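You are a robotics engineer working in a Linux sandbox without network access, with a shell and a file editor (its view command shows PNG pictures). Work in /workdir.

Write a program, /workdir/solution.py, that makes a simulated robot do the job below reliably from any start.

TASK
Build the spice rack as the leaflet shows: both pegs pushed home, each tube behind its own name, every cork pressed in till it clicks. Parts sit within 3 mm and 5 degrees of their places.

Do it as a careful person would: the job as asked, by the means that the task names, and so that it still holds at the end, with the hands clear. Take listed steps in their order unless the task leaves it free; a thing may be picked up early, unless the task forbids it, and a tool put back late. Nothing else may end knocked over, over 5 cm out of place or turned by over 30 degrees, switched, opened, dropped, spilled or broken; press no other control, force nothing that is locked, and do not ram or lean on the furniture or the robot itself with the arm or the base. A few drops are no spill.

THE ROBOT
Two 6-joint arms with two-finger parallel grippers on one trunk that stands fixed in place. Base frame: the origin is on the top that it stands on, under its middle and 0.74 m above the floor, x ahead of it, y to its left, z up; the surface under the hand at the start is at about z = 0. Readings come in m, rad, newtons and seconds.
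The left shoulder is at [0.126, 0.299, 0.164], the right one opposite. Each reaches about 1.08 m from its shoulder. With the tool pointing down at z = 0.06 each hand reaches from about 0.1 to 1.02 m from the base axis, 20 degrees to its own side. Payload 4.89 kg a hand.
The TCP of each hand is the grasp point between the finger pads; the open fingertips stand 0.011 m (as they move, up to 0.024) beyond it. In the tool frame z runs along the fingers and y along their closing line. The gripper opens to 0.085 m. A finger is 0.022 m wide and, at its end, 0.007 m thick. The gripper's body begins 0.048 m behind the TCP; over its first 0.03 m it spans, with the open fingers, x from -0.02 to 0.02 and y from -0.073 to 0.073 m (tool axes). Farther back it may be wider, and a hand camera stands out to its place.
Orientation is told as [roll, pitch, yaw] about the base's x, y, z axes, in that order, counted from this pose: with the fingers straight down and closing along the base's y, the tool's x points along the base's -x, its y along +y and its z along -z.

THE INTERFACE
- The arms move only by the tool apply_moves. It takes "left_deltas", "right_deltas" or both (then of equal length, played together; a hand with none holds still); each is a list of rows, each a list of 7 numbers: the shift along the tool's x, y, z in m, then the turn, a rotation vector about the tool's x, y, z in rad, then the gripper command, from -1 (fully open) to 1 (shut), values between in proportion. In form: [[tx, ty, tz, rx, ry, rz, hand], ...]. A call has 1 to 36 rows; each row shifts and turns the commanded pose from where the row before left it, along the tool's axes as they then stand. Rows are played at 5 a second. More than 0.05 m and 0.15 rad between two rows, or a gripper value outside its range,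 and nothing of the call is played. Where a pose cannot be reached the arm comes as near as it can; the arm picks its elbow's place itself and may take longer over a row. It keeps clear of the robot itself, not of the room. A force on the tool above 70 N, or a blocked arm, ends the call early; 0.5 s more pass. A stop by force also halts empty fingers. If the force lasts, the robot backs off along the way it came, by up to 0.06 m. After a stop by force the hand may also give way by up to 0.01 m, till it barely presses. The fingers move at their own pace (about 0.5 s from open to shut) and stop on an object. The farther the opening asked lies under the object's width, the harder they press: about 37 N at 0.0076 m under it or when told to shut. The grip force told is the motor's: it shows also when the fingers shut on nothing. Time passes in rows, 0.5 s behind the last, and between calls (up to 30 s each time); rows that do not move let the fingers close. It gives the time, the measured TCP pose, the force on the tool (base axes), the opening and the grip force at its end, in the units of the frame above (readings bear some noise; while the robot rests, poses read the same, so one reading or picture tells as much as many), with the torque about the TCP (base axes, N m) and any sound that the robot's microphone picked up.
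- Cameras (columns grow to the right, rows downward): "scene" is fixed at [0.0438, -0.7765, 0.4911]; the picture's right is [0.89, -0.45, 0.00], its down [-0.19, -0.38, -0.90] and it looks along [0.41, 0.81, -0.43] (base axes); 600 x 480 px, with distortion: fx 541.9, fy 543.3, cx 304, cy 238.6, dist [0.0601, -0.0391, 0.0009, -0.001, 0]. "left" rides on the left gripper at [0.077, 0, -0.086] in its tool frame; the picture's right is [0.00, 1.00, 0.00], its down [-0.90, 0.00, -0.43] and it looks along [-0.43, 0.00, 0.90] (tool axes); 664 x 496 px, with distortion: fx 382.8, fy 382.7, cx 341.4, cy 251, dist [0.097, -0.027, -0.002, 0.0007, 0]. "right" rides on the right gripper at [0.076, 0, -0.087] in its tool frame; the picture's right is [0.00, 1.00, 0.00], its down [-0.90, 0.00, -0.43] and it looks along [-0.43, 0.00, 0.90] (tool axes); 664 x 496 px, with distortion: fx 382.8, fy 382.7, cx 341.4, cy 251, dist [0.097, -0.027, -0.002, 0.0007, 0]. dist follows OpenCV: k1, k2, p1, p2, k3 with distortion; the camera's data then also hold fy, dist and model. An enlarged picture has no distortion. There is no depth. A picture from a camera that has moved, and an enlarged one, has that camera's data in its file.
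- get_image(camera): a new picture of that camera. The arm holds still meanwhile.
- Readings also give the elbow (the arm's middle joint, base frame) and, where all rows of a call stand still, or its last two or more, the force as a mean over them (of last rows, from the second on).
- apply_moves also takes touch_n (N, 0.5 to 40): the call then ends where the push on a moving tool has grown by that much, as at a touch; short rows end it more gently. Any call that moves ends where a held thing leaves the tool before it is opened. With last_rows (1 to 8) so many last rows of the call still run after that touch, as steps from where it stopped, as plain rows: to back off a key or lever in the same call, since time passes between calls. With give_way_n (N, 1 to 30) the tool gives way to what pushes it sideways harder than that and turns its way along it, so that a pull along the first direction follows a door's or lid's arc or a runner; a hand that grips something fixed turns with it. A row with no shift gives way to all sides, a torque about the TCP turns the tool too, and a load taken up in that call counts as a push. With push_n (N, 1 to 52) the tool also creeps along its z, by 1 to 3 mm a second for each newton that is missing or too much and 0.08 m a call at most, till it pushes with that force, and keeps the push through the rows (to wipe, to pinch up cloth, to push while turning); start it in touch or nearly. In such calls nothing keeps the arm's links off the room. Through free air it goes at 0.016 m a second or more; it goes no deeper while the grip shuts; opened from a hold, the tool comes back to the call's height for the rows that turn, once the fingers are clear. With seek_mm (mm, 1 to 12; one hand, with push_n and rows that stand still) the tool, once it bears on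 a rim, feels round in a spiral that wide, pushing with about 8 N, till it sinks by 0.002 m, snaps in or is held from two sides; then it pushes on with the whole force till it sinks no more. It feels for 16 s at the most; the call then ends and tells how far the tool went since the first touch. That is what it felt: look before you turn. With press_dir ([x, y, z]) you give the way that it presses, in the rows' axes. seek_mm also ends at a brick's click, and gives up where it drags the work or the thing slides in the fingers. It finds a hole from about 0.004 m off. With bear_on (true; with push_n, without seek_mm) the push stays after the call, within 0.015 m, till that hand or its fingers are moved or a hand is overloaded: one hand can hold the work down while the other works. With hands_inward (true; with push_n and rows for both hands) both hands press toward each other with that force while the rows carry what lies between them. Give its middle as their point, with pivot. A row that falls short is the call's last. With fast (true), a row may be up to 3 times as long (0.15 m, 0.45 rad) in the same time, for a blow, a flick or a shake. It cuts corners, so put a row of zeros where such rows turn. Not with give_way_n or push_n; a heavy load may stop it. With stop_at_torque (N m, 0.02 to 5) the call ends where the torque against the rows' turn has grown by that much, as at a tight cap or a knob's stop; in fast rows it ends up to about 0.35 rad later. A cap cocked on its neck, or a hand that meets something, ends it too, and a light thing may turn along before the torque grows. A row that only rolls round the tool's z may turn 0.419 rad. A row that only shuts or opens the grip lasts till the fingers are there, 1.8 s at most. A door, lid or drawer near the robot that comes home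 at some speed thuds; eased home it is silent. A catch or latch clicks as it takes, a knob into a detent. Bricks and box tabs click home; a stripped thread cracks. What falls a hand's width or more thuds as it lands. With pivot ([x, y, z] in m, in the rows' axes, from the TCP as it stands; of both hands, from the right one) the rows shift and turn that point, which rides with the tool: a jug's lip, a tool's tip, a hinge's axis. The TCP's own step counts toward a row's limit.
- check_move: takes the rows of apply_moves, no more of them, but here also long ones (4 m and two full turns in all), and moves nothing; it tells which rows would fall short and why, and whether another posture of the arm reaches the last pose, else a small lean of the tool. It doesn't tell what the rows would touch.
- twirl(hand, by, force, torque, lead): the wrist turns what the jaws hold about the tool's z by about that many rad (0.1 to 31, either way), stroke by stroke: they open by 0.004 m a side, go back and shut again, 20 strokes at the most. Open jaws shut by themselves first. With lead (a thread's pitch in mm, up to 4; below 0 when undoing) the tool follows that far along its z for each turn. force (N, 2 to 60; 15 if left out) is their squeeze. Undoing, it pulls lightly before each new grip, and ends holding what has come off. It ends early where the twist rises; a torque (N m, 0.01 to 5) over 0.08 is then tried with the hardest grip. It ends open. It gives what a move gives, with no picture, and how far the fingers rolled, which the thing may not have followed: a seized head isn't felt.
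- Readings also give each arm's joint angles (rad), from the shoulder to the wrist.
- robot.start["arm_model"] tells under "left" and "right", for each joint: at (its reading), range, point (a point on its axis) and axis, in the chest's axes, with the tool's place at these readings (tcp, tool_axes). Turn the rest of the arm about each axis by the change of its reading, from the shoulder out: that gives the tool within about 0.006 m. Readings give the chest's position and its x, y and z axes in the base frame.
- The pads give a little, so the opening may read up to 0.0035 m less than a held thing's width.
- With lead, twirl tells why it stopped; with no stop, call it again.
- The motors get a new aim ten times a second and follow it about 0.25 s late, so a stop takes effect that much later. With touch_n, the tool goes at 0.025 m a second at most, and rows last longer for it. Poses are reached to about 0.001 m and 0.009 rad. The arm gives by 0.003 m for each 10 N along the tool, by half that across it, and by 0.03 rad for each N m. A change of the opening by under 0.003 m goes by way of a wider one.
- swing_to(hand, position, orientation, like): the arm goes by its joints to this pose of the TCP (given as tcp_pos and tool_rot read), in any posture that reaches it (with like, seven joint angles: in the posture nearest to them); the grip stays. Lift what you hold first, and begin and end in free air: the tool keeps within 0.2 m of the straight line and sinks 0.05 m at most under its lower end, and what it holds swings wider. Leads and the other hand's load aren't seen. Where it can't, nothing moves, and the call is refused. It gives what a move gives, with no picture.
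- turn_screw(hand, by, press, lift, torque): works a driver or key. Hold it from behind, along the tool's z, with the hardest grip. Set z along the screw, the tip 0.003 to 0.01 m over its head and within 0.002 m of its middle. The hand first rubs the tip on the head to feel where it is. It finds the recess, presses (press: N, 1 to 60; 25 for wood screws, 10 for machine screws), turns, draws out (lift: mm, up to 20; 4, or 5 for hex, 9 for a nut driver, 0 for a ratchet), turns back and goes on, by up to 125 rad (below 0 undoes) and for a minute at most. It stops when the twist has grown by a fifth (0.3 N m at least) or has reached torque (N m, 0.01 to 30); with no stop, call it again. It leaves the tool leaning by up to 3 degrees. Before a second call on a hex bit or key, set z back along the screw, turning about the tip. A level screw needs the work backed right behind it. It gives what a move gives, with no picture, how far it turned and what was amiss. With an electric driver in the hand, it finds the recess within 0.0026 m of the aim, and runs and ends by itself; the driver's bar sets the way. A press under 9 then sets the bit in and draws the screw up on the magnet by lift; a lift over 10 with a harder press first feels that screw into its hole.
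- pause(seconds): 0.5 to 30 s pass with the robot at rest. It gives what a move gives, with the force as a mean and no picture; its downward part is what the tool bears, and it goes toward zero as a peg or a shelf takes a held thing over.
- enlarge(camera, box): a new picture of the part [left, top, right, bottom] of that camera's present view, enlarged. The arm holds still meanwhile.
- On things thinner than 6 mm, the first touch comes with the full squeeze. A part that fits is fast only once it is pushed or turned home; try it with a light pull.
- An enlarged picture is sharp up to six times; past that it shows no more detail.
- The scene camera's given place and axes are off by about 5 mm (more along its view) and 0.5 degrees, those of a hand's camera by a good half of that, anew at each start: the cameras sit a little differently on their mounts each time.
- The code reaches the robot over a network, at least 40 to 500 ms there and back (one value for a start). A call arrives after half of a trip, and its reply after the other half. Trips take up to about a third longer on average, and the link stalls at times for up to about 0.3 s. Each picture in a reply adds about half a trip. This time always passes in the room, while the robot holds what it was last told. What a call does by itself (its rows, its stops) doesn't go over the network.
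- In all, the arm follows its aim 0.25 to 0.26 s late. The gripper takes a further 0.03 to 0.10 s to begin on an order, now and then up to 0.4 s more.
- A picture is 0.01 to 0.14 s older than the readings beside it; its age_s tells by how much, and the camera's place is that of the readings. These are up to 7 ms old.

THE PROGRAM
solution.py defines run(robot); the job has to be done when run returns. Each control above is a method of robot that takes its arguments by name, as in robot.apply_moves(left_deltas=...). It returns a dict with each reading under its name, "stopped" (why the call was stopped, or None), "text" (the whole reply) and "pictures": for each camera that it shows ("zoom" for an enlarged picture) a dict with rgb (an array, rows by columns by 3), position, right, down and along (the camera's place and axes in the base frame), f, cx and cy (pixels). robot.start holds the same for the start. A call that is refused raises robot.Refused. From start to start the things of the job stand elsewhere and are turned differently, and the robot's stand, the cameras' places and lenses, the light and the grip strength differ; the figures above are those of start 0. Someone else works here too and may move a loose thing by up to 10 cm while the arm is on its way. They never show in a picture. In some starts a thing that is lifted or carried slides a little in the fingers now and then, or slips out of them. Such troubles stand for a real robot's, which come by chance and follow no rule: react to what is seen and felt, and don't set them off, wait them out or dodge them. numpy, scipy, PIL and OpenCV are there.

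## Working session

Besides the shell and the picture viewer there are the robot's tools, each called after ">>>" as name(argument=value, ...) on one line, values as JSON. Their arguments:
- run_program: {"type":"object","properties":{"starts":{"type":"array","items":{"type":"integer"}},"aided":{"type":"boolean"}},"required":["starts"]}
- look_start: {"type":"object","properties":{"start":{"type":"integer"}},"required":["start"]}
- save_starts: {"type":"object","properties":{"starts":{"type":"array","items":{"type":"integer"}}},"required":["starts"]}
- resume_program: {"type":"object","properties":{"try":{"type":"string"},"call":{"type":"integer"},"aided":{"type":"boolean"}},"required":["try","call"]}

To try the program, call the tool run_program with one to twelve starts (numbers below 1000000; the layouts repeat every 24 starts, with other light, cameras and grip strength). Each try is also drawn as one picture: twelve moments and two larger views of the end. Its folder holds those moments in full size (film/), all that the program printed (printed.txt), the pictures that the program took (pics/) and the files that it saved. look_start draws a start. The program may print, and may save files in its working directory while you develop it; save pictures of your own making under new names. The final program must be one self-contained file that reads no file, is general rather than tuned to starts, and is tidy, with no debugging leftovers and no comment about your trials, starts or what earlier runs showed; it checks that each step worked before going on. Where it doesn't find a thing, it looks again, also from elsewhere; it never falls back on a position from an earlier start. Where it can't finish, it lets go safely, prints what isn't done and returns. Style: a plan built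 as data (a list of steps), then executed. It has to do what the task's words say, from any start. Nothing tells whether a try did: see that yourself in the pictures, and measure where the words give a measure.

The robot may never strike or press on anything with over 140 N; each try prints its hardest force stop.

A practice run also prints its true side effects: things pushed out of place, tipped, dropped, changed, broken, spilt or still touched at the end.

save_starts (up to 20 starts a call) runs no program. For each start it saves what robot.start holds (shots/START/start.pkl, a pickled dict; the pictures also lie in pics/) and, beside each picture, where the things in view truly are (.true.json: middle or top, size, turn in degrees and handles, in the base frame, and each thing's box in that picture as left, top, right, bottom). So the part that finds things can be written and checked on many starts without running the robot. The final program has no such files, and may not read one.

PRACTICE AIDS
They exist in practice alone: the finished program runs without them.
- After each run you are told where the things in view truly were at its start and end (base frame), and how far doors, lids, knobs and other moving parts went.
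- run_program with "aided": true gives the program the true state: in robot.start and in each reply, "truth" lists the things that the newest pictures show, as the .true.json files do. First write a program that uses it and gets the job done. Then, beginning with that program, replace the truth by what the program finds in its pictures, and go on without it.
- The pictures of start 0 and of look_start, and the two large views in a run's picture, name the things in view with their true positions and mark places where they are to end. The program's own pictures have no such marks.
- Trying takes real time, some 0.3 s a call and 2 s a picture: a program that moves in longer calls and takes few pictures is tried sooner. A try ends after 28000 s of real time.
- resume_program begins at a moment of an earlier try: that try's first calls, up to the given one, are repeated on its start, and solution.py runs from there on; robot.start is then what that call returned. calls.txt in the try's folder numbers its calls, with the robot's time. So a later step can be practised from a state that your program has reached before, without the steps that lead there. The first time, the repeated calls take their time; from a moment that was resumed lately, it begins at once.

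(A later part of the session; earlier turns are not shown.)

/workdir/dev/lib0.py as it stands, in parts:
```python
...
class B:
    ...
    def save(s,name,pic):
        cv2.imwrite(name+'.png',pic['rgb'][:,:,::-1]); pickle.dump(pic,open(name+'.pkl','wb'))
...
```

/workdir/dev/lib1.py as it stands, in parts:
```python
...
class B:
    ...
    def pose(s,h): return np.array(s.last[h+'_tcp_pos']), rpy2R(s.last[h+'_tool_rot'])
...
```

>>> run_program(starts=[0], aided=true)

```text
start 0: the program ran to its end; ended at 106 s after 69 calls; force stops 0; side effects: none; picture: runs/007_start0/film.png
truly, at the start (base frame, m): slate plinth middle [0.29, 0.102, 0.012], turned -89.0 degrees; oak upright middle [0.318, -0.203, 0.051], turned 105.0 degrees; walnut peg middle [0.472, 0.208, 0.008], turned 157.0 degrees; oak upright middle [0.305, -0.389, 0.051], turned -29.0 degrees; walnut peg middle [0.459, -0.06, 0.008], turned -107.0 degrees; oak rail middle [0.38, 0.086, 0.007], turned -91.0 degrees; red pepper tube middle [0.376, 0.415, 0.073], turned -84.0 degrees; oregano tube middle [0.431, 0.447, 0.073], turned -84.0 degrees; turmeric tube middle [0.371, 0.469, 0.073], turned -84.0 degrees; cajun tube middle [0.426, 0.501, 0.073], turned -84.0 degrees; garlic tube middle [0.365, 0.522, 0.073], turned -84.0 degrees; cayenne tube middle [0.381, 0.361, 0.073], turned -84.0 degrees; curry tube middle [0.436, 0.394, 0.073], turned -84.0 degrees; cork stopper middle [0.438, 0.11, 0.013], turned 73.0 degrees; cork stopper middle [0.531, -0.232, 0.013], turned 41.0 degrees; cork stopper middle [0.31, -0.273, 0.013], turned -142.0 degrees
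truly, at the end (base frame, m): slate plinth middle [0.29, 0.102, 0.012], turned -89.0 degrees; oak upright middle [0.318, -0.203, 0.051], turned 105.0 degrees; walnut peg middle [0.472, 0.208, 0.008], turned 157.0 degrees; oak upright middle [0.305, -0.389, 0.051], turned -29.0 degrees; walnut peg middle [0.459, -0.06, 0.008], turned -107.0 degrees; oak rail middle [0.38, 0.086, 0.007], turned -91.0 degrees; red pepper tube middle [0.376, 0.415, 0.073], turned -84.0 degrees; oregano tube middle [0.431, 0.447, 0.073], turned -84.0 degrees; turmeric tube middle [0.371, 0.469, 0.073], turned -84.0 degrees; cajun tube middle [0.426, 0.501, 0.073], turned -84.0 degrees; garlic tube middle [0.365, 0.522, 0.073], turned -84.0 degrees; cayenne tube middle [0.381, 0.361, 0.073], turned -84.0 degrees; curry tube middle [0.436, 0.394, 0.073], turned -84.0 degrees; cork stopper middle [0.438, 0.11, 0.013], turned 73.0 degrees; cork stopper middle [0.531, -0.232, 0.013], turned 41.0 degrees; cork stopper middle [0.31, -0.273, 0.013], turned -142.0 degrees
 M [0.03, 0.0, 0.0] gap 0.0852 0.0 t 62.5 None []
right [ 0.4098 -0.055   0.22  ] err [-0.9 -0.9  0.8] [ 0. -5.  0.] F [-0.2, -0.3, 0.8] M [0.0, -0.04, 0.0] gap 0.0852 0.1 t 64.9 None []
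right [ 0.378  -0.1259  0.22  ] err [-0.4 -0.4 -1.6] [-1.  2.  6.] F [0.2, 0.3, 0.1] M [-0.01, -0.05, 0.02] gap 0.0852 0.1 t 68.3 None []
right [ 0.378  -0.1259  0.1377] err [-0.8 -0.2 -1.1] [1. 0. 3.] F [-0.6, -0.5, 0.5] M [0.0, 0.0, 0.01] gap 0.0852 0.1 t 70.3 None []
right [ 0.378  -0.1259  0.22  ] err [ 0.5 -0.9 -0.1] [ 0. -2.  3.] F [0.3, 0.5, -0.2] M [0.01, -0.01, 0.0] gap 0.0852 0.0 t 72.7 None []
right [0.3668 0.09   0.22  ] err [ 0.2  1.2 -0.5] [-2. -4. -1.] F [0.1, -0.3, 0.0] M [0.0, 0.03, 0.05] gap 0.0852 0.0 t 76.2 None []
right [0.3668 0.09   0.209 ] err [-0.   0.8 -0.4] [ 2. -4.  1.] F [-0.7, 0.5, 0.1] M [0.0, 0.01, 0.03] gap 0.0852 0.2 t 77.8 None []
right [0.3668 0.09   0.22  ] err [-0.2  0.8 -0.5] [ 3. -4.  1.] F [-0.5, 1.0, 0.1] M [0.01, 0.01, 0.01] gap 0.0852 0.0 t 79.4 None []
right [ 0.3248 -0.03    0.22  ] err [0.6 0.3 1.8] [ 6. -3. -1.] F [-0.3, 0.6, -0.1] M [0.04, -0.02, 0.0] gap 0.0852 0.1 t 80.9 None []
right [ 0.3248 -0.03    0.113 ] err [ 2.8  0.1 -0.2] [ 2. -2.  1.] F [-0.1, 0.2, 0.7] M [0.02, 0.0, 0.01] gap 0.0852 0.1 t 83.0 None []
right [ 0.3248 -0.03    0.22  ] err [ 0.6 -0.6 -0.9] [ 3. -5.  1.] F [0.1, 0.0, -0.4] M [0.02, 0.01, -0.01] gap 0.0852 0.0 t 85.4 None []
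right [ 0.2852 -0.0742  0.22  ] err [ 0.9  0.1 -0. ] [ 0. -5.  4.] F [-0.6, 0.0, 0.1] M [0.0, 0.03, 0.01] gap 0.0852 0.1 t 88.4 None []
right [ 0.2852 -0.0742  0.1593] err [-1.5  1.1 -0. ] [ 0. -3.  1.] F [1.1, -0.2, 0.2] M [0.0, 0.0, 0.03] gap 0.0852 0.0 t 90.2 None []
right [ 0.2852 -0.0742  0.22  ] err [ 0.3 -0.1  0.1] [ 0. -5.  1.] F [-1.2, 0.3, -0.7] M [-0.01, -0.01, 0.01] gap 0.0852 0.0 t 92.4 None []
right [0.3248 0.1    0.22  ] err [-0.2  1.1 -1. ] [-5. -2. -3.] F [0.3, 0.6, -0.4] M [0.02, -0.01, 0.0] gap 0.0852 0.1 t 95.7 None []
right [0.3248 0.1    0.133 ] err [ 0.2 -0.3 -1. ] [-3. -2. -1.] F [0.8, 0.3, -0.1] M [-0.01, 0.0, 0.02] gap 0.0852 0.1 t 97.7 None []
right [0.3248 0.1    0.22  ] err [ 0.3 -0.3 -0.2] [-2. -3. -1.] F [0.5, -0.3, 0.4] M [-0.04, 0.03, -0.01] gap 0.0852 0.1 t 100.1 None []
right [ 0.4418 -0.23    0.22  ] err [-0.3  0.7 -1.4] [ 6. -2. -3.] F [-0.1, -0.2, 0.3] M [-0.01, -0.01, 0.0] gap 0.0852 0.1 t 102.8 None []
right [ 0.4418 -0.23    0.159 ] err [ 0.2 -0.1  1.3] [ 2. -2. -1.] F [-0.2, 0.3, -0.3] M [0.01, -0.01, 0.02] gap 0.0852 0.0 t 104.6 None []
```

```bash
cd /workdir/runs/007_start0; cut -c1-90 printed.txt | head -30; cat > /workdir/dev/mont.py <<'E'
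import cv2,numpy as np,sys
def mont(files,cols=3,size=(664,496),out='/workdir/dev/a.png'):
    i=[]
    for f in files:
        im=cv2.imread(f) if isinstance(f,str) else f
        im=cv2.resize(im,size,interpolation=cv2.INTER_AREA if im.shape[1]>size[0] else cv2.INTER_CUBIC)
        if isinstance(f,str): cv2.putText(im,f[-28:],(4,14),0,0.45,(0,255,255),1)
        i.append(im)
    while len(i)%cols: i.append(np.zeros_like(i[0]))
    cv2.imwrite(out,np.vstack([np.hstack(i[k:k+cols]) for k in range(0,len(i),cols)]))
if __name__=='__main__':
    mont(sys.argv[3:],int(sys.argv[2]),out='/workdir/dev/'+sys.argv[1]+'.png')
E
python3 ../../dev/mont.py a 3 upA_z.png upB_z.png upT_z.png cork_z.png pegT_z.png pegS_z.png;python3 ../../dev/mont.py b 3 railE_z.png railS_z.png both.png plinthE_z.png plinthS_z.png plinthM_z.png
```

```text
right [ 0.45 -0.1   0.32] err [-0.6 -2.2 -1.4] [ 3. -4.  0.] F [0.8, -0.9, 0.7] M [0.01, 0
right [ 0.3562 -0.3455  0.32  ] err [-0.5  0.2  0.4] [ 1. -6.  1.] F [-0.3, 0.3, -0.3] M [
right [ 0.3562 -0.3455  0.1724] err [-0.3  0.6 -0.9] [-2. -2.  0.] F [0.2, -0.6, 0.3] M [-
right [ 0.3562 -0.3455  0.22  ] err [ 0.8  0.1 -0.3] [-6. -4. -0.] F [-0.8, -0.7, 0.1] M [
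right [ 0.2018 -0.2341  0.22  ] err [-0.3 -1.6  0.5] [ 8. -3. -1.] F [0.3, 0.3, -0.5] M [0
right [ 0.2018 -0.2341  0.1992] err [-1.4 -1.2 -0.7] [ 5. -1.  2.] F [-0.3, 0.0, -0.8] M [
right [ 0.2018 -0.2341  0.22  ] err [-0.9 -0.1 -0.8] [ 5. -1.  2.] F [0.0, -0.4, -0.5] M [
right [ 0.3262 -0.2337  0.22  ] err [ 0.2  1.  -0.7] [ 1. -4. -1.] F [0.2, -0.1, -0.4] M [
right [ 0.3262 -0.2337  0.19  ] err [-0.4 -1.   0.5] [ 1. -3. -0.] F [-0.4, 0.1, -0.2] M [
right [ 0.3262 -0.2337  0.22  ] err [-0.6  0.5  1.8] [-1. -5. -2.] F [-0.5, -0.5, -0.1] M 
right [ 0.5507 -0.1203  0.22  ] err [ 1.3  1.8 -0.9] [-4.  4. -0.] F [0.8, 0.5, 0.0] M [0.
right [ 0.5507 -0.1203  0.0994] err [-1.  -0.2 -2.6] [-2.  3.  1.] F [0.0, 0.2, 0.2] M [0.
right [ 0.5507 -0.1203  0.22  ] err [ 0.3 -0.5  0.7] [0. 2. 1.] F [-0.1, 0.1, 0.8] M [-0.0
right [ 0.5628 -0.232   0.22  ] err [ 0.3 -0.5  0.5] [ 5. -1. -4.] F [-0.7, 0.2, 0.1] M [0
right [ 0.5628 -0.232   0.114 ] err [-1.1 -1.3  0. ] [ 2. -3.  4.] F [-0.4, 0.1, 0.0] M [-
right [ 0.5628 -0.232   0.22  ] err [-0.2 -1.7  1.7] [ 1. -5.  5.] F [0.4, 0.0, 0.1] M [0.
right [ 0.4908 -0.06    0.22  ] err [-0.7  1.1  0.1] [ 2. -1.  4.] F [-0.3, -0.3, 0.4] M [
right [ 0.4908 -0.06    0.097 ] err [-1.3  1.1 -0.9] [ 2. -1.  4.] F [-0.8, -0.4, 0.2] M [
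right [ 0.4908 -0.06    0.22  ] err [-1.9  1.5  0. ] [ 4. -5.  3.] F [-0.3, 1.3, 0.0] M [0
right [ 0.4285 -0.1597  0.22  ] err [ 0.6  0.  -1.4] [-1. -5. -1.] F [-0.3, 0.2, -0.1] M [
right [ 0.4285 -0.1597  0.1053] err [-0.3  0.1 -2.2] [-1. -1. -3.] F [0.3, -0.3, 0.5] M [-
right [ 0.4285 -0.1597  0.22  ] err [-2.   1.9 -2. ] [-4. -1. -4.] F [-0.3, 0.3, 0.1] M [0
right [ 0.4098 -0.055   0.22  ] err [-0.6 -0.1 -0.2] [-3. -5. -1.] F [-0.4, -0.2, -0.1] M 
right [ 0.4098 -0.055   0.103 ] err [0.5 0.2 0.7] [-2. -2.  1.] F [-0.2, 0.2, -0.3] M [0.0
right [ 0.4098 -0.055   0.22  ] err [-0.9 -0.9  0.8] [ 0. -5.  0.] F [-0.2, -0.3, 0.8] M [
right [ 0.378  -0.1259  0.22  ] err [-0.4 -0.4 -1.6] [-1.  2.  6.] F [0.2, 0.3, 0.1] M [-0
right [ 0.378  -0.1259  0.1377] err [-0.8 -0.2 -1.1] [1. 0. 3.] F [-0.6, -0.5, 0.5] M [0.0
right [ 0.378  -0.1259  0.22  ] err [ 0.5 -0.9 -0.1] [ 0. -2.  3.] F [0.3, 0.5, -0.2] M [0
right [0.3668 0.09   0.22  ] err [ 0.2  1.2 -0.5] [-2. -4. -1.] F [0.1, -0.3, 0.0] M [0.0,
right [0.3668 0.09   0.209 ] err [-0.   0.8 -0.4] [ 2. -4.  1.] F [-0.7, 0.5, 0.1] M [0.0,
```

View /workdir/dev/a.png

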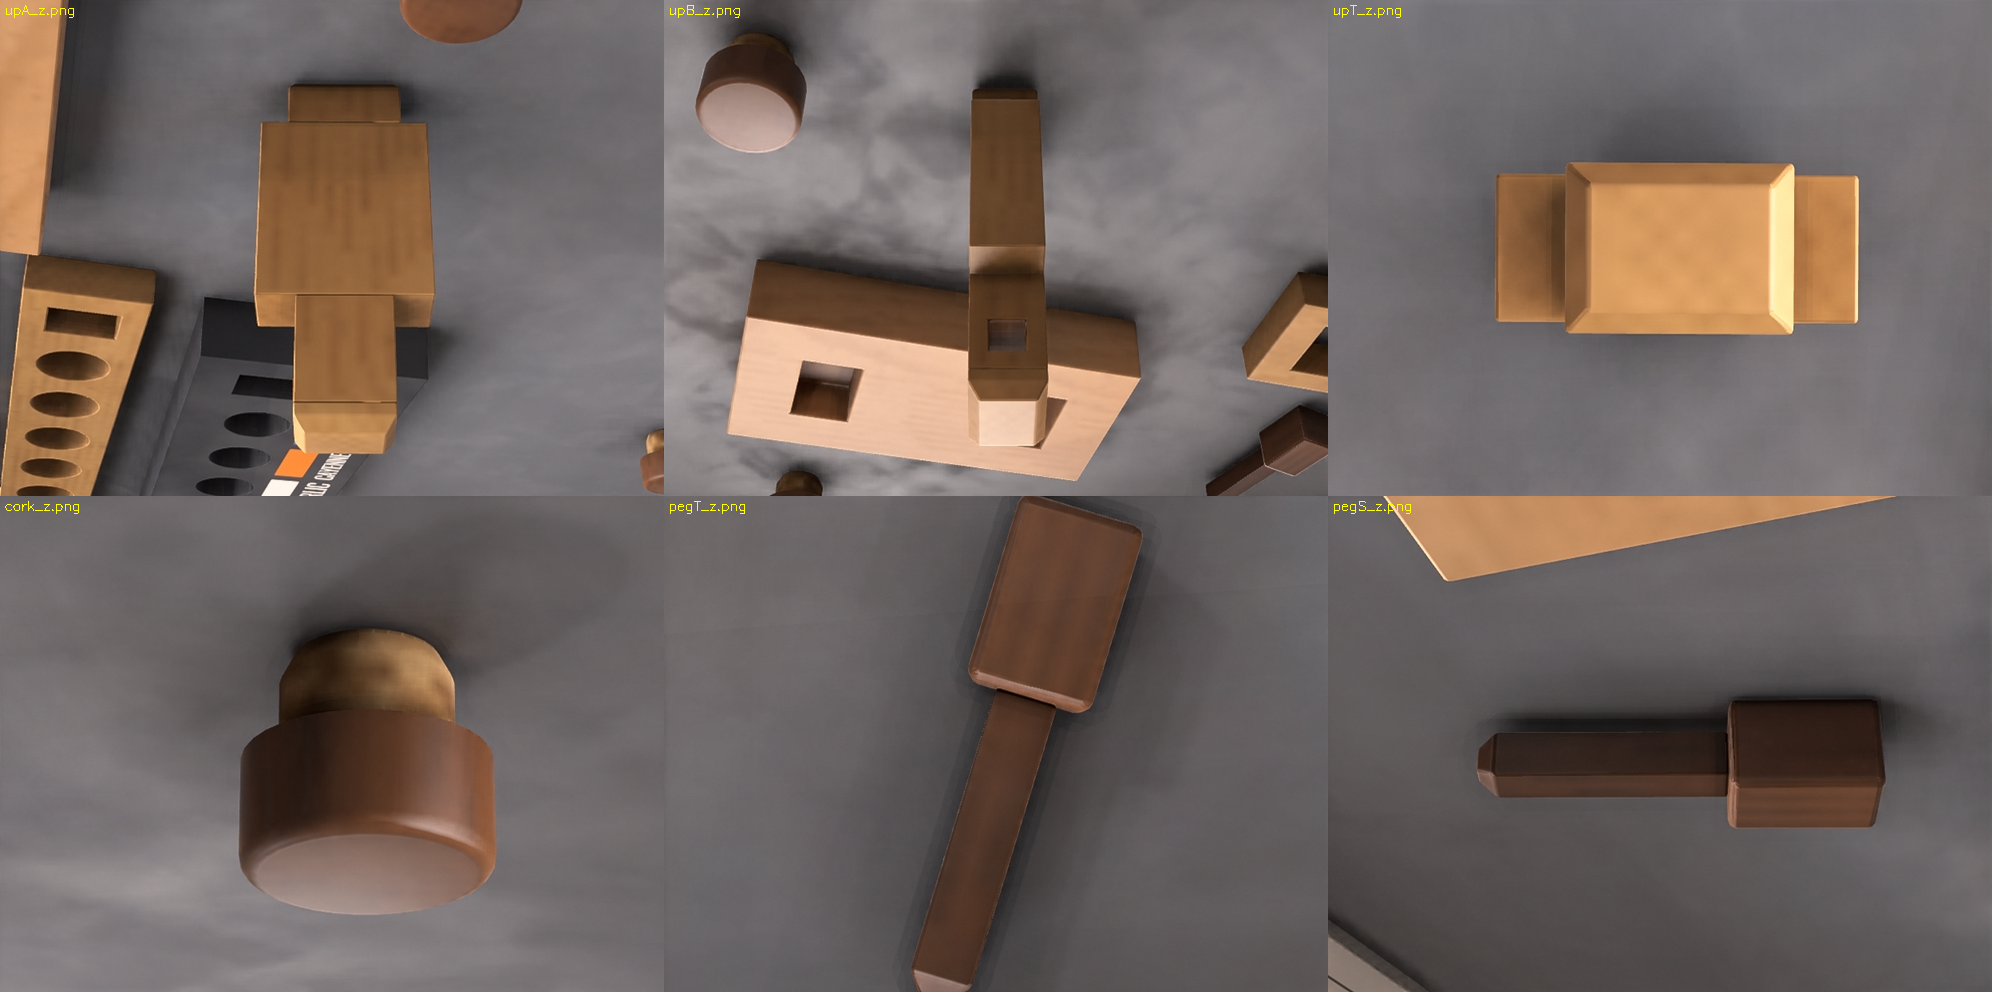

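View /workdir/dev/b.png

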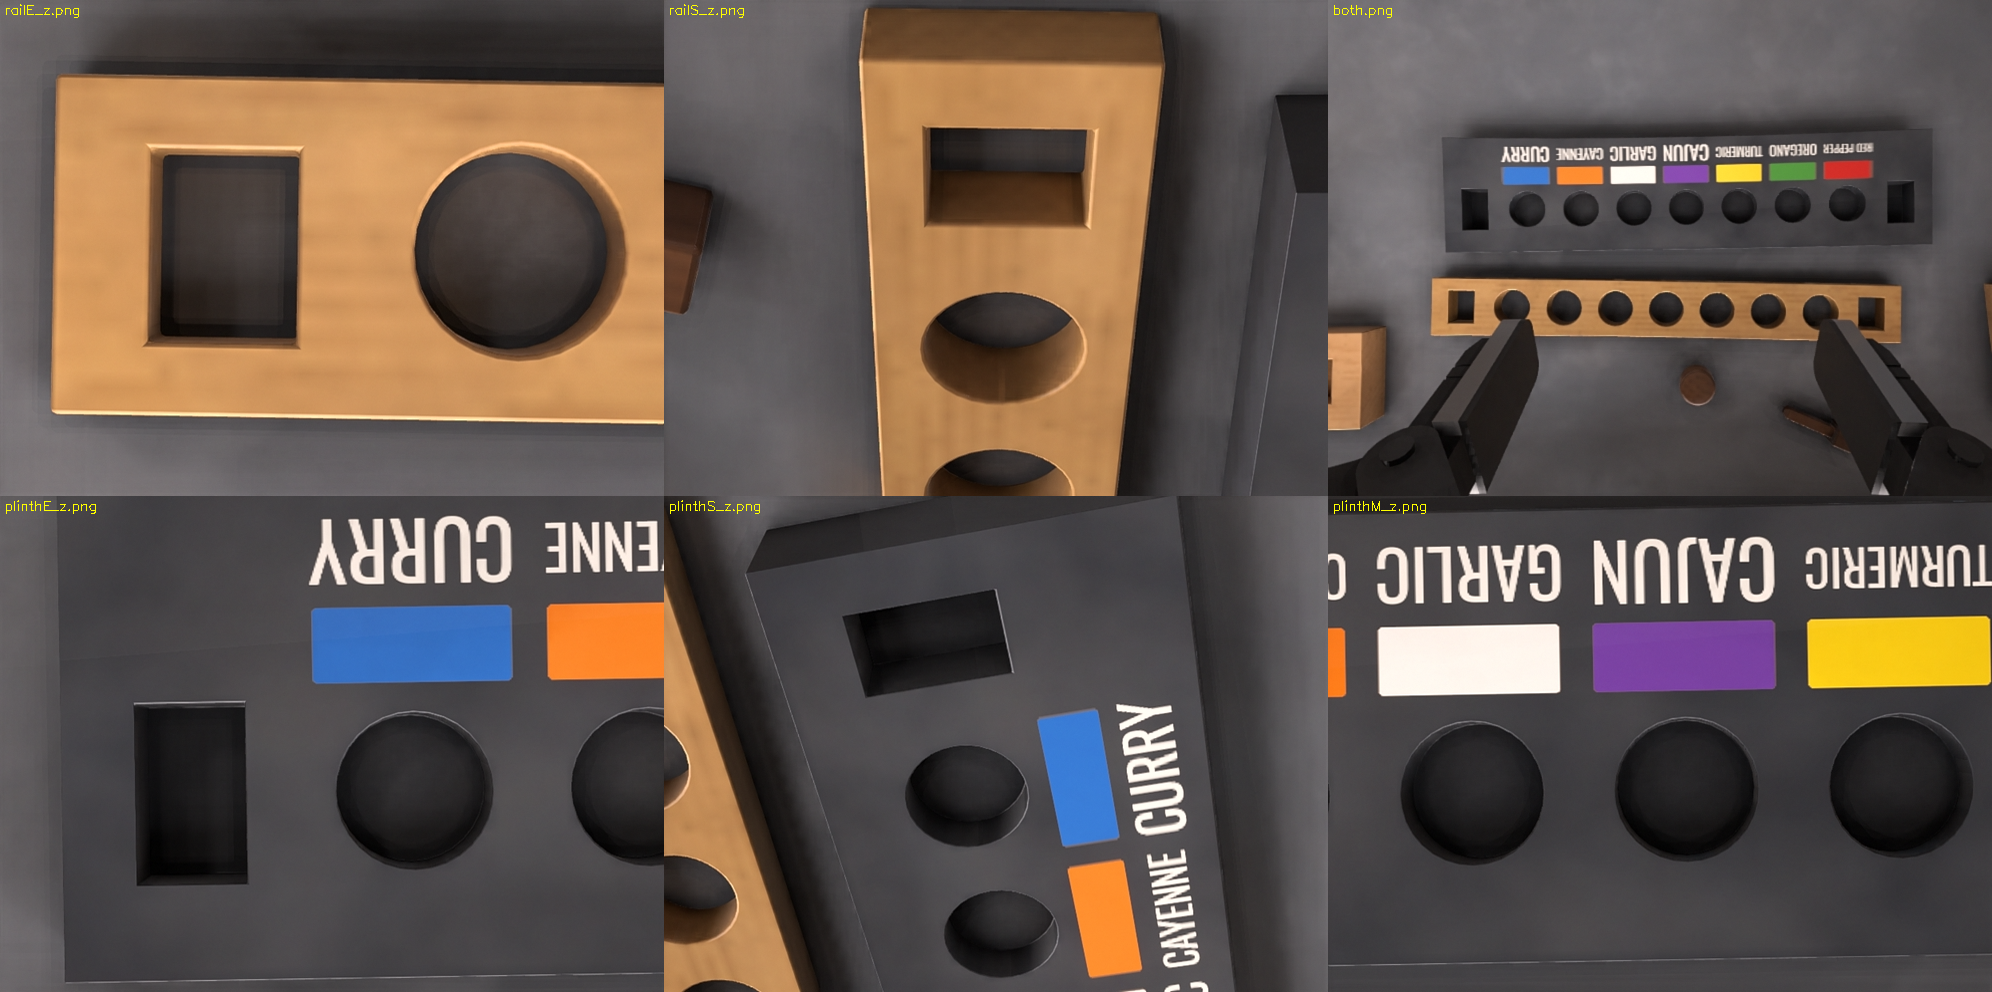

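```bash
cd /workdir; cat > dev/vis0.py <<'E'
import numpy as np, cv2, pickle
from scipy.spatial.transform import Rotation as Rot
from scipy.optimize import least_squares
from scipy.ndimage import map_coordinates, gaussian_filter1d
def project(pic,P,cal=None):
    Rc=np.array([pic['right'],pic['down'],pic['along']])
    d=(np.atleast_2d(P)-pic['position'])@Rc.T
    fs=1;
    if cal is not None:
        d=(d-cal[:3])@Rot.from_rotvec(cal[3:6]).as_matrix()
        if len(cal)>6: fs=1+cal[6]
    x=d[:,0]/d[:,2]*fs;y=d[:,1]/d[:,2]*fs
    if 'dist' in pic:
        k1,k2,p1,p2,k3=pic['dist'];r2=x*x+y*y
        f=1+k1*r2+k2*r2*r2+k3*r2**3
        x,y=x*f+2*p1*x*y+p2*(r2+2*x*x),y*f+p1*(r2+2*y*y)+2*p2*x*y
    return np.c_[pic['f']*x+pic['cx'],pic.get('fy',pic['f'])*y+pic['cy']]
def back(pic,uv,z=None,plane=None,cal=None):
    uv=np.atleast_2d(uv).astype(float)
    K=np.array([[pic['f'],0,pic['cx']],[0,pic.get('fy',pic['f']),pic['cy']],[0,0,1]])
    n=cv2.undistortPoints(uv[:,None],K,np.array(pic.get('dist',np.zeros(5))))[:,0]
    Rc=np.array([pic['right'],pic['down'],pic['along']]); d=np.c_[n,np.ones(len(n))]; C=np.array(pic['position'])
    if cal is not None: d=d@Rot.from_rotvec(cal[3:6]).as_matrix().T; C=C+cal[:3]@Rc
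    d=d@Rc
    nn,o=(np.array([0,0,1.]),z) if plane is None else plane
    return C+d*((o-C@nn)/(d@nn))[:,None]
def ortho(pic,c,ex,ey,hx,hy,res,cal=None):
    xs=np.arange(-hx,hx,res);ys=np.arange(-hy,hy,res); X,Y=np.meshgrid(xs,ys)
    P=np.array(c)+X.reshape(-1,1)*ex+Y.reshape(-1,1)*ey
    uv=project(pic,P,cal).astype(np.float32)
    return cv2.remap(pic['rgb'],uv[:,0].reshape(X.shape),uv[:,1].reshape(X.shape),cv2.INTER_CUBIC)
def load(f): return pickle.load(open(f+'.pkl','rb'))
E
python3 - <<'E'
exec(open('/workdir/dev/vis0.py').read())
import os; os.chdir('/workdir/runs/007_start0')
np.set_printoptions(suppress=True,precision=1,linewidth=150)
def loc(P,c,yaw):
    a=np.radians(yaw); d=P-np.array(c); return np.c_[d[:,0]*np.cos(a)+d[:,1]*np.sin(a),-d[:,0]*np.sin(a)+d[:,1]*np.cos(a),d[:,2]]*1000
p=load('plinthE_z'); print({k:v for k,v in p.items() if k not in('rgb','last')})
pts=np.array([[134,703],[245,701],[248,883],[137,885],[311,608],[512,605],[513,680],[312,684],[336,791],[493,789],[414,711],[415,869],[65,982],[600,973]])-[0,496]
print(loc(back(p,pts,0.024),[.29,.102,0],-89))
p=load('both'); pts=np.array([[1443,138],[1932,129],[1932,243],[1446,252],[1475,209],[1901,202],[1527,209],[1847,204],[1686,207],[1525,175],[1848,170]])-[1328,0]
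print(loc(back(p,pts,0.024),[.29,.102,0],-89))
pts=np.array([[1433,279],[1901,287],[1900,342],[1432,335],[1461,306],[1872,314],[1511,307],[1666,309]])-[1328,0]
print(loc(back(p,pts,0.014),[.38,.086,0],-91))
p=load('railE_z'); pts=np.array([[57,74],[52,413],[149,147],[302,149],[299,348],[146,345],[414,251],[626,251],[520,143],[520,360]])
print(loc(back(p,pts,0.014),[.38,.086,0],-91))
p=load('upA_z'); a=np.radians(105); n=np.array([np.cos(a),np.sin(a),0]); c=np.array([.318,-.203,0])
pts=np.array([[291,86],[399,86],[289,122],[401,122],[262,123],[427,123],[255,294],[434,294],[296,295],[394,295],[293,402],[397,402],[293,412],[397,412]])
print(loc(back(p,pts,plane=(n,c@n-.009)),c,105))
p=load('upB_z'); a=np.radians(15); n=np.array([np.cos(a),np.sin(a),0])
pts=np.array([[971,274],[1045,274],[988,319],[1026,319],[987,351],[1027,351],[969,369],[1047,369],[969,378]])-[664,0]
print(loc(back(p,pts,plane=(n,c@n-.012)),c,105))
p=load('pegS_z'); a=np.radians(73); n=np.array([np.cos(a),np.sin(a),0]); c=np.array([.459,-.06,0])
pts=np.array([[1478,760],[1497,733],[1497,775],[1727,733],[1727,775]])-[1328,496]
print(loc(back(p,pts,plane=(n,c@n-.004)),c,-107))
pts=np.array([[1731,700],[1731,783],[1879,700],[1884,783]])-[1328,496]
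print(loc(back(p,pts,plane=(n,c@n-.008)),c,-107))
E
```

```text
{'position': array([ 0.3, -0. ,  0.2]), 'right': array([-0.,  1.,  0.]), 'down': array([1., 0., 0.]), 'along': array([ 0.,  0., -1.]), 'f': 1156.7, 'cx': 333.3, 'cy': 248.7, 'age_s': 0.031}
[[166.7  -3.9  24. ]
 [147.6  -3.9  24. ]
 [147.6  27.4  24. ]
 [166.7  27.5  24. ]
 [136.  -19.7  24. ]
 [101.4 -19.7  24. ]
 [101.4  -6.8  24. ]
 [136.   -6.7  24. ]
 [132.2  11.8  24. ]
 [105.1  11.9  24. ]
 [118.5  -1.7  24. ]
 [118.8  25.5  24. ]
 [179.3  44.   24. ]
 [ 87.1  43.9  24. ]]
[[ 179.1  -40.4   24. ]
 [-182.9  -41.    24. ]
 [-183.1   43.1   24. ]
 [ 179.5   44.2   24. ]
 [ 157.9   12.2   24. ]
 [-161.4   12.1   24. ]
 [ 119.8   12.4   24. ]
 [-122.5   12.5   24. ]
 [  -1.1   12.2   24. ]
 [ 120.6  -13.3   24. ]
 [-123.2  -13.    24. ]]
[[ 178.2  -18.6   14. ]
 [-183.6  -19.5   14. ]
 [-183.3   23.    14. ]
 [ 177.7   24.5   14. ]
 [ 157.     2.    14. ]
 [-162.4    2.1   14. ]
 [ 119.4    2.4   14. ]
 [  -2.1    2.2   14. ]]
[[178.2 -20.7  14. ]
 [178.   23.5  14. ]
 [166.  -11.4  14. ]
 [146.1 -11.5  14. ]
 [146.   14.4  14. ]
 [165.9  14.4  14. ]
 [131.3   1.5  14. ]
 [103.7   1.   14. ]
 [117.8 -12.8  14. ]
 [117.2  15.4  14. ]]
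[[ -9.  -11.5   2.4]
 [ -9.   18.    2.3]
 [ -9.  -11.8  14.5]
 [ -9.   18.2  14.4]
 [ -9.  -19.   14.9]
 [ -9.   25.1  14.7]
 [ -9.  -19.   66.7]
 [ -9.   24.9  66.5]
 [ -9.   -9.   66.9]
 [ -9.   15.   66.8]
 [ -9.   -9.1  95.1]
 [ -9.   15.1  95. ]
 [ -9.   -9.1  97.6]
 [ -9.   15.   97.5]]
[[-6.7 12.  66.5]
 [11.3 12.  66.5]
 [-2.6 12.  80.3]
 [ 6.4 12.  80.4]
 [-2.8 12.  89.6]
 [ 6.4 12.  89.7]
 [-6.9 12.  94.7]
 [10.8 12.  94.7]
 [-6.8 12.  97.2]]
[[  4.   29.3  10.1]
 [  4.   26.6   5.1]
 [  4.   26.2  12.9]
 [  4.  -10.4   5.1]
 [  4.  -10.3  12.9]]
[[  8.  -11.    1.4]
 [  8.  -10.7  16.5]
 [  8.  -34.7   1.4]
 [  8.  -34.4  16.5]]
```

```bash
cd /workdir; cat > dev/fitdims.py <<'E'
exec(open('/workdir/dev/vis0.py').read())
import os; os.chdir('/workdir/runs/007_start0')
np.set_printoptions(suppress=True,precision=2,linewidth=150)
D=dict(pl=180,pw=42.5,ph=24,py=10.5,pitch=40,mx=159,mh=9.5,mw=15.6,pr=13.5,cy=-14.6,cw=17.2,ch=6.5,
 rl=180,rw=22,rh=14,rmh=9.9,rmw=12.9,rr=13.9,rmx=159,rpitch=40,
 ux=9,ub=22,ut=12,ul=15,z1=14,z2=66,z3=97.3,z4=101,cx=6.7,cyy=9.7,h=4.6,hz=85,
 gh=8,g0=-32,g1=-8,gs=4,g2=29,g3=32,gt=2,gz=8,
 kr=13.2,k1=12,k2=25,kp=9.7,k0=3,kb=8)
def seg(a,b,A,B,n=12):
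    t=np.linspace(.12,.88,n)[:,None];a=np.array(a,float);b=np.array(b,float)
    return np.c_[a+(b-a)*t,np.tile((b-a)/np.linalg.norm(b-a),(n,1)),np.tile(A,(n,1)),np.tile(B,(n,1))]
Z=[0,0,1]
def rect(cx,cy,hx,hy,z,n=8,side=False,A=Z):
    c=[(cx-hx,cy-hy,z),(cx+hx,cy-hy,z),(cx+hx,cy+hy,z),(cx-hx,cy+hy,z)];N=[(0,-1,0),(1,0,0),(0,1,0),(-1,0,0)]
    return np.vstack([seg(c[i],c[(i+1)%4],A,N[i] if side else A,n) for i in range(4)])
def ring(cx,cy,r,z,n=24,A=Z,side=False):
    a=np.arange(n)*2*np.pi/n;o=np.c_[np.cos(a),np.sin(a),0*a]
    return np.c_[o*r+[cx,cy,z],-np.sin(a),np.cos(a),0*a,np.tile(A,(n,1)),o if side else np.tile(A,(n,1))]
def verts(hx,hy,z0,z1): return np.vstack([seg((a*hx,b*hy,z0),(a*hx,b*hy,z1),(a,0,0),(0,b,0)) for a in(1,-1) for b in (1,-1)])
def plinth(d):
    e=[rect(0,0,d['pl'],d['pw'],d['ph'],40,True)]
    for i in range(-3,4): e+=[rect(i*d['pitch'],d['cy'],d['cw'],d['ch'],d['ph']),ring(i*d['pitch'],d['py'],d['pr'],d['ph'])]
    for s in(-1,1): e+=[rect(s*d['mx'],d['py'],d['mh'],d['mw'],d['ph'])]
    return np.vstack(e)
def rail(d):
    e=[rect(0,0,d['rl'],d['rw'],d['rh'],40,True),rect(0,0,d['rl'],d['rw'],0,40,True,[0,0,-1])]
    for i in range(-3,4): e+=[ring(i*d['rpitch'],0,d['rr'],d['rh'])]
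    for s in(-1,1): e+=[rect(s*d['rmx'],0,d['rmh'],d['rmw'],d['rh'])]
    return np.vstack(e)
def upright(d):
    e=[rect(0,0,d['ux'],d['ub'],d['z2'],12,True),rect(0,0,d['ux'],d['ub'],d['z1'],12,True,[0,0,-1]),verts(d['ux'],d['ub'],d['z1'],d['z2']),verts(d['ux'],d['ut'],d['z2'],d['z3']),verts(d['ux'],d['ul'],3,d['z1']),
      rect(0,0,d['ux'],d['ut'],d['z3'],12,True),rect(0,0,d['cx'],d['cyy'],d['z4'],12,True)]
    for s in(1,-1):
        r=rect(0,d['hz'],d['h'],d['h'],s*d['ut'],8,A=[0,0,s]); e.append(r[:,[0,2,1,3,5,4,6,8,7,9,11,10]])
    return np.vstack(e)
def peg(d):
    e=[verts(d['gh'],d['gh'],d['g0'],d['g1']),verts(d['gs'],d['gs'],d['g1']+4,d['g2']),rect(0,0,d['gh'],d['gh'],d['g0'],8,True,[0,0,-1]),rect(0,0,d['gh'],d['gh'],d['g1'],8,True),rect(0,0,d['gs'],d['gs'],d['g2'],6,True),rect(0,0,d['gt'],d['gt'],d['g3'],4,True)]
    e=np.vstack(e)[:,[0,2,1,3,5,4,6,8,7,9,11,10]]; e[:,2]+=d['gz']; return e
OBJ=[(plinth,[290,102,-89],['plinthE_z','plinthS_z','plinthM_z','both','plinthE','plinthS','plinthM','railS','railE','upA']),
(rail,[380,86,-91],['railE_z','railS_z','both','railS','upA','plinthS','plinthM']),
(upright,[318,-203,105],['upA_z','upB_z','upT_z']),
(peg,[459,-60,-107],['pegT_z','pegS_z'])]
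keys=list(D)
pics={n:load(n) for o in OBJ for n in o[2]}
def world(e,pose):
    R=Rot.from_euler('z',pose[2],degrees=True).as_matrix()
    return (e[:,:3]@R.T+[pose[0],pose[1],0])/1000,e[:,3:6]@R.T,e[:,6:9]@R.T,e[:,9:]@R.T
def unpack(x): return x[:7]*[1e-3,1e-3,1e-3,1e-3,1e-3,1e-3,1e-3],x[7:19].reshape(4,3),dict(zip(keys,x[19:]))
x=np.r_[np.zeros(7),np.ravel([o[1] for o in OBJ]),[D[k] for k in keys]].astype(float); x0=x.copy()
sig=np.r_[[3]*3,[5]*3,3,[3]*12,[0.7]*len(keys)]
for k in('ph','rh','pw'): sig[19+keys.index(k)]=.02
def measure(x,rng):
    cal,poses,d=unpack(x); M=[]
    for oi,(f,_,names) in enumerate(OBJ):
        P,T,A,B=world(f(d),poses[oi])
        for n in names:
            p=pics[n]; V=p['position']-P; uv=project(p,P,cal); t=project(p,P+T*1e-4,cal)-uv; t/=np.linalg.norm(t,axis=1)[:,None]; nn=t[:,::-1]*[1,-1]
            sc=p['f']/np.linalg.norm(V,axis=1).mean()/1000
            ok=(((A*V).sum(1)>0)|((B*V).sum(1)>0))&(uv>8).all(1)&(uv<[655,487]).all(1)&(-V@p['along']>0)
            if 'dist' in p: ok&=(uv[:,1]<310)|(abs(uv[:,0]-345)<120)
            ok=np.where(ok)[0]
            R=max(2,rng*sc); s=np.arange(-R-2,R+2.01,.25)
            g=uv[ok,None,None]+nn[ok,None,None]*s[None,:,None,None]+t[ok,None,None]*np.array([-2,-1,0,1,2])[None,None,:,None]
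            im=p['rgb'].astype(float)
            pr=np.stack([map_coordinates(im[...,c],[g[...,1],g[...,0]],order=1,mode='nearest').mean(2) for c in range(3)],-1)
            gr=np.linalg.norm(gaussian_filter1d(pr,3,axis=1,order=1),axis=2)*4
            pk=np.zeros_like(gr,bool); pk[:,1:-1]=(gr[:,1:-1]>gr[:,2:])&(gr[:,1:-1]>=gr[:,:-2])
            j=np.argmax(np.sqrt(gr)*pk*np.exp(-.5*(s/R*1.3)**2),1); st=gr[np.arange(len(j)),j]; k=st>3
            M.append((oi,n,ok[k],(uv[ok]+nn[ok]*s[j][:,None])[k],nn[ok][k],sc,np.minimum(st[k]/15,1)))
    return M
def res(x,M,prior=True):
    cal,poses,d=unpack(x); W=[world(o[0](d),poses[i])[0] for i,o in enumerate(OBJ)]
    r=[((project(pics[n],W[oi][idx],cal)-q)*nn).sum(1)/sc/0.15*w for oi,n,idx,q,nn,sc,w in M]
    return np.concatenate(r+[(x-x0)/sig]) if prior else r
x[:3]=[0,0,0]
for it,rng in enumerate([4,4,3,2,1.5,1,.7,.7]):
    M=measure(x,rng)
    fr=np.arange(len(x)) if it>=4 else np.arange(19)
    def f(y):
        z=x.copy();z[fr]=y;return res(z,M)
    s=least_squares(f,x[fr],loss='cauchy',f_scale=rng*2,max_nfev=8); x[fr]=s.x
    print(rng,x[:7])
print(x[7:19].reshape(4,3)); print({k:round(float(v),2) for k,v in zip(keys,x[19:])})
for m,r in zip(M,res(x,M,False)): print(m[0],m[1],len(r),round(np.median(abs(r))*.15,3),end='; ')
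cal,poses,d=unpack(x); ims=[]
for n in ['upA_z','upB_z','upT_z','pegS_z','pegT_z','railE_z','plinthE_z','plinthS_z','both']:
    im=pics[n]['rgb'][:,:,::-1].copy()
    for oi,n2,idx,q,nn,sc,w in M:
        if n2==n:
            for u in project(pics[n],world(OBJ[oi][0](d),poses[oi])[0][idx],cal): cv2.circle(im,(int(u[0]*16),int(u[1]*16)),16,(0,255,0),-1,cv2.LINE_AA,4)
    ims.append(im)
import sys; sys.path.insert(0,'/workdir/dev'); from mont import mont; mont(ims)
np.save('/workdir/dev/cal0.npy',cal)
E
time python3 dev/fitdims.py
```

```text
4 [-1.99 -0.61  2.86  0.99 -0.87  1.06 -2.74]
4 [-2.11 -0.6   3.02  1.16 -0.81  0.87 -3.09]
3 [-2.11 -0.62  3.02  1.12 -0.82  0.78 -2.99]
2 [-2.07 -0.63  2.92  1.06 -1.    0.8  -2.49]
1.5 [-2.01 -0.57  3.26  1.28 -1.03  1.04 -2.16]
1 [-1.98 -0.62  3.16  1.12 -1.06  1.26 -1.65]
0.7 [-1.98 -0.61  3.3   1.29 -1.01  1.16 -2.  ]
0.7 [-1.97 -0.62  3.25  1.24 -1.03  1.17 -1.82]
[[ 290.51  100.99  -89.02]
 [ 380.74   85.73  -90.91]
 [ 317.62 -203.74  104.18]
 [ 458.89  -60.12 -106.52]]
{'pl': 180.01, 'pw': 42.17, 'ph': 23.81, 'py': 10.66, 'pitch': 40.01, 'mx': 158.05, 'mh': 9.41, 'mw': 15.32, 'pr': 13.23, 'cy': -14.42, 'cw': 17.16, 'ch': 6.54, 'rl': 179.84, 'rw': 22.03, 'rh': 13.55, 'rmh': 9.61, 'rmw': 12.53, 'rr': 13.42, 'rmx': 158.0, 'rpitch': 40.02, 'ux': 8.98, 'ub': 21.95, 'ut': 12.01, 'ul': 14.69, 'z1': 13.64, 'z2': 65.87, 'z3': 97.0, 'z4': 100.79, 'cx': 6.36, 'cyy': 9.23, 'h': 4.48, 'hz': 84.4, 'gh': 7.57, 'g0': -31.79, 'g1': -8.07, 'gs': 3.93, 'g2': 29.15, 'g3': 31.7, 'gt': 2.33, 'gz': 7.87, 'kr': 13.2, 'k1': 12.0, 'k2': 25.0, 'kp': 9.7, 'k0': 3.0, 'kb': 8.0}
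0 plinthE_z 166 0.083; 0 plinthS_z 205 0.19; 0 plinthM_z 199 0.099; 0 both 614 0.21; 0 plinthE 327 0.159; 0 plinthS 537 0.194; 0 plinthM 542 0.161; 0 railS 513 0.18; 0 railE 252 0.18; 0 upA 570 0.385; 1 railE_z 106 0.133; 1 railS_z 145 0.325; 1 both 319 0.21; 1 railS 432 0.015; 1 upA 432 0.359; 1 plinthS 413 0.014; 1 plinthM 146 0.203; 2 upA_z 212 0.072; 2 upB_z 231 0.066; 2 upT_z 117 0.101; 3 pegT_z 89 0.091; 3 pegS_z 138 0.087; 
real	0m13.491s
user	0m17.233s
sys	0m0.177s
```

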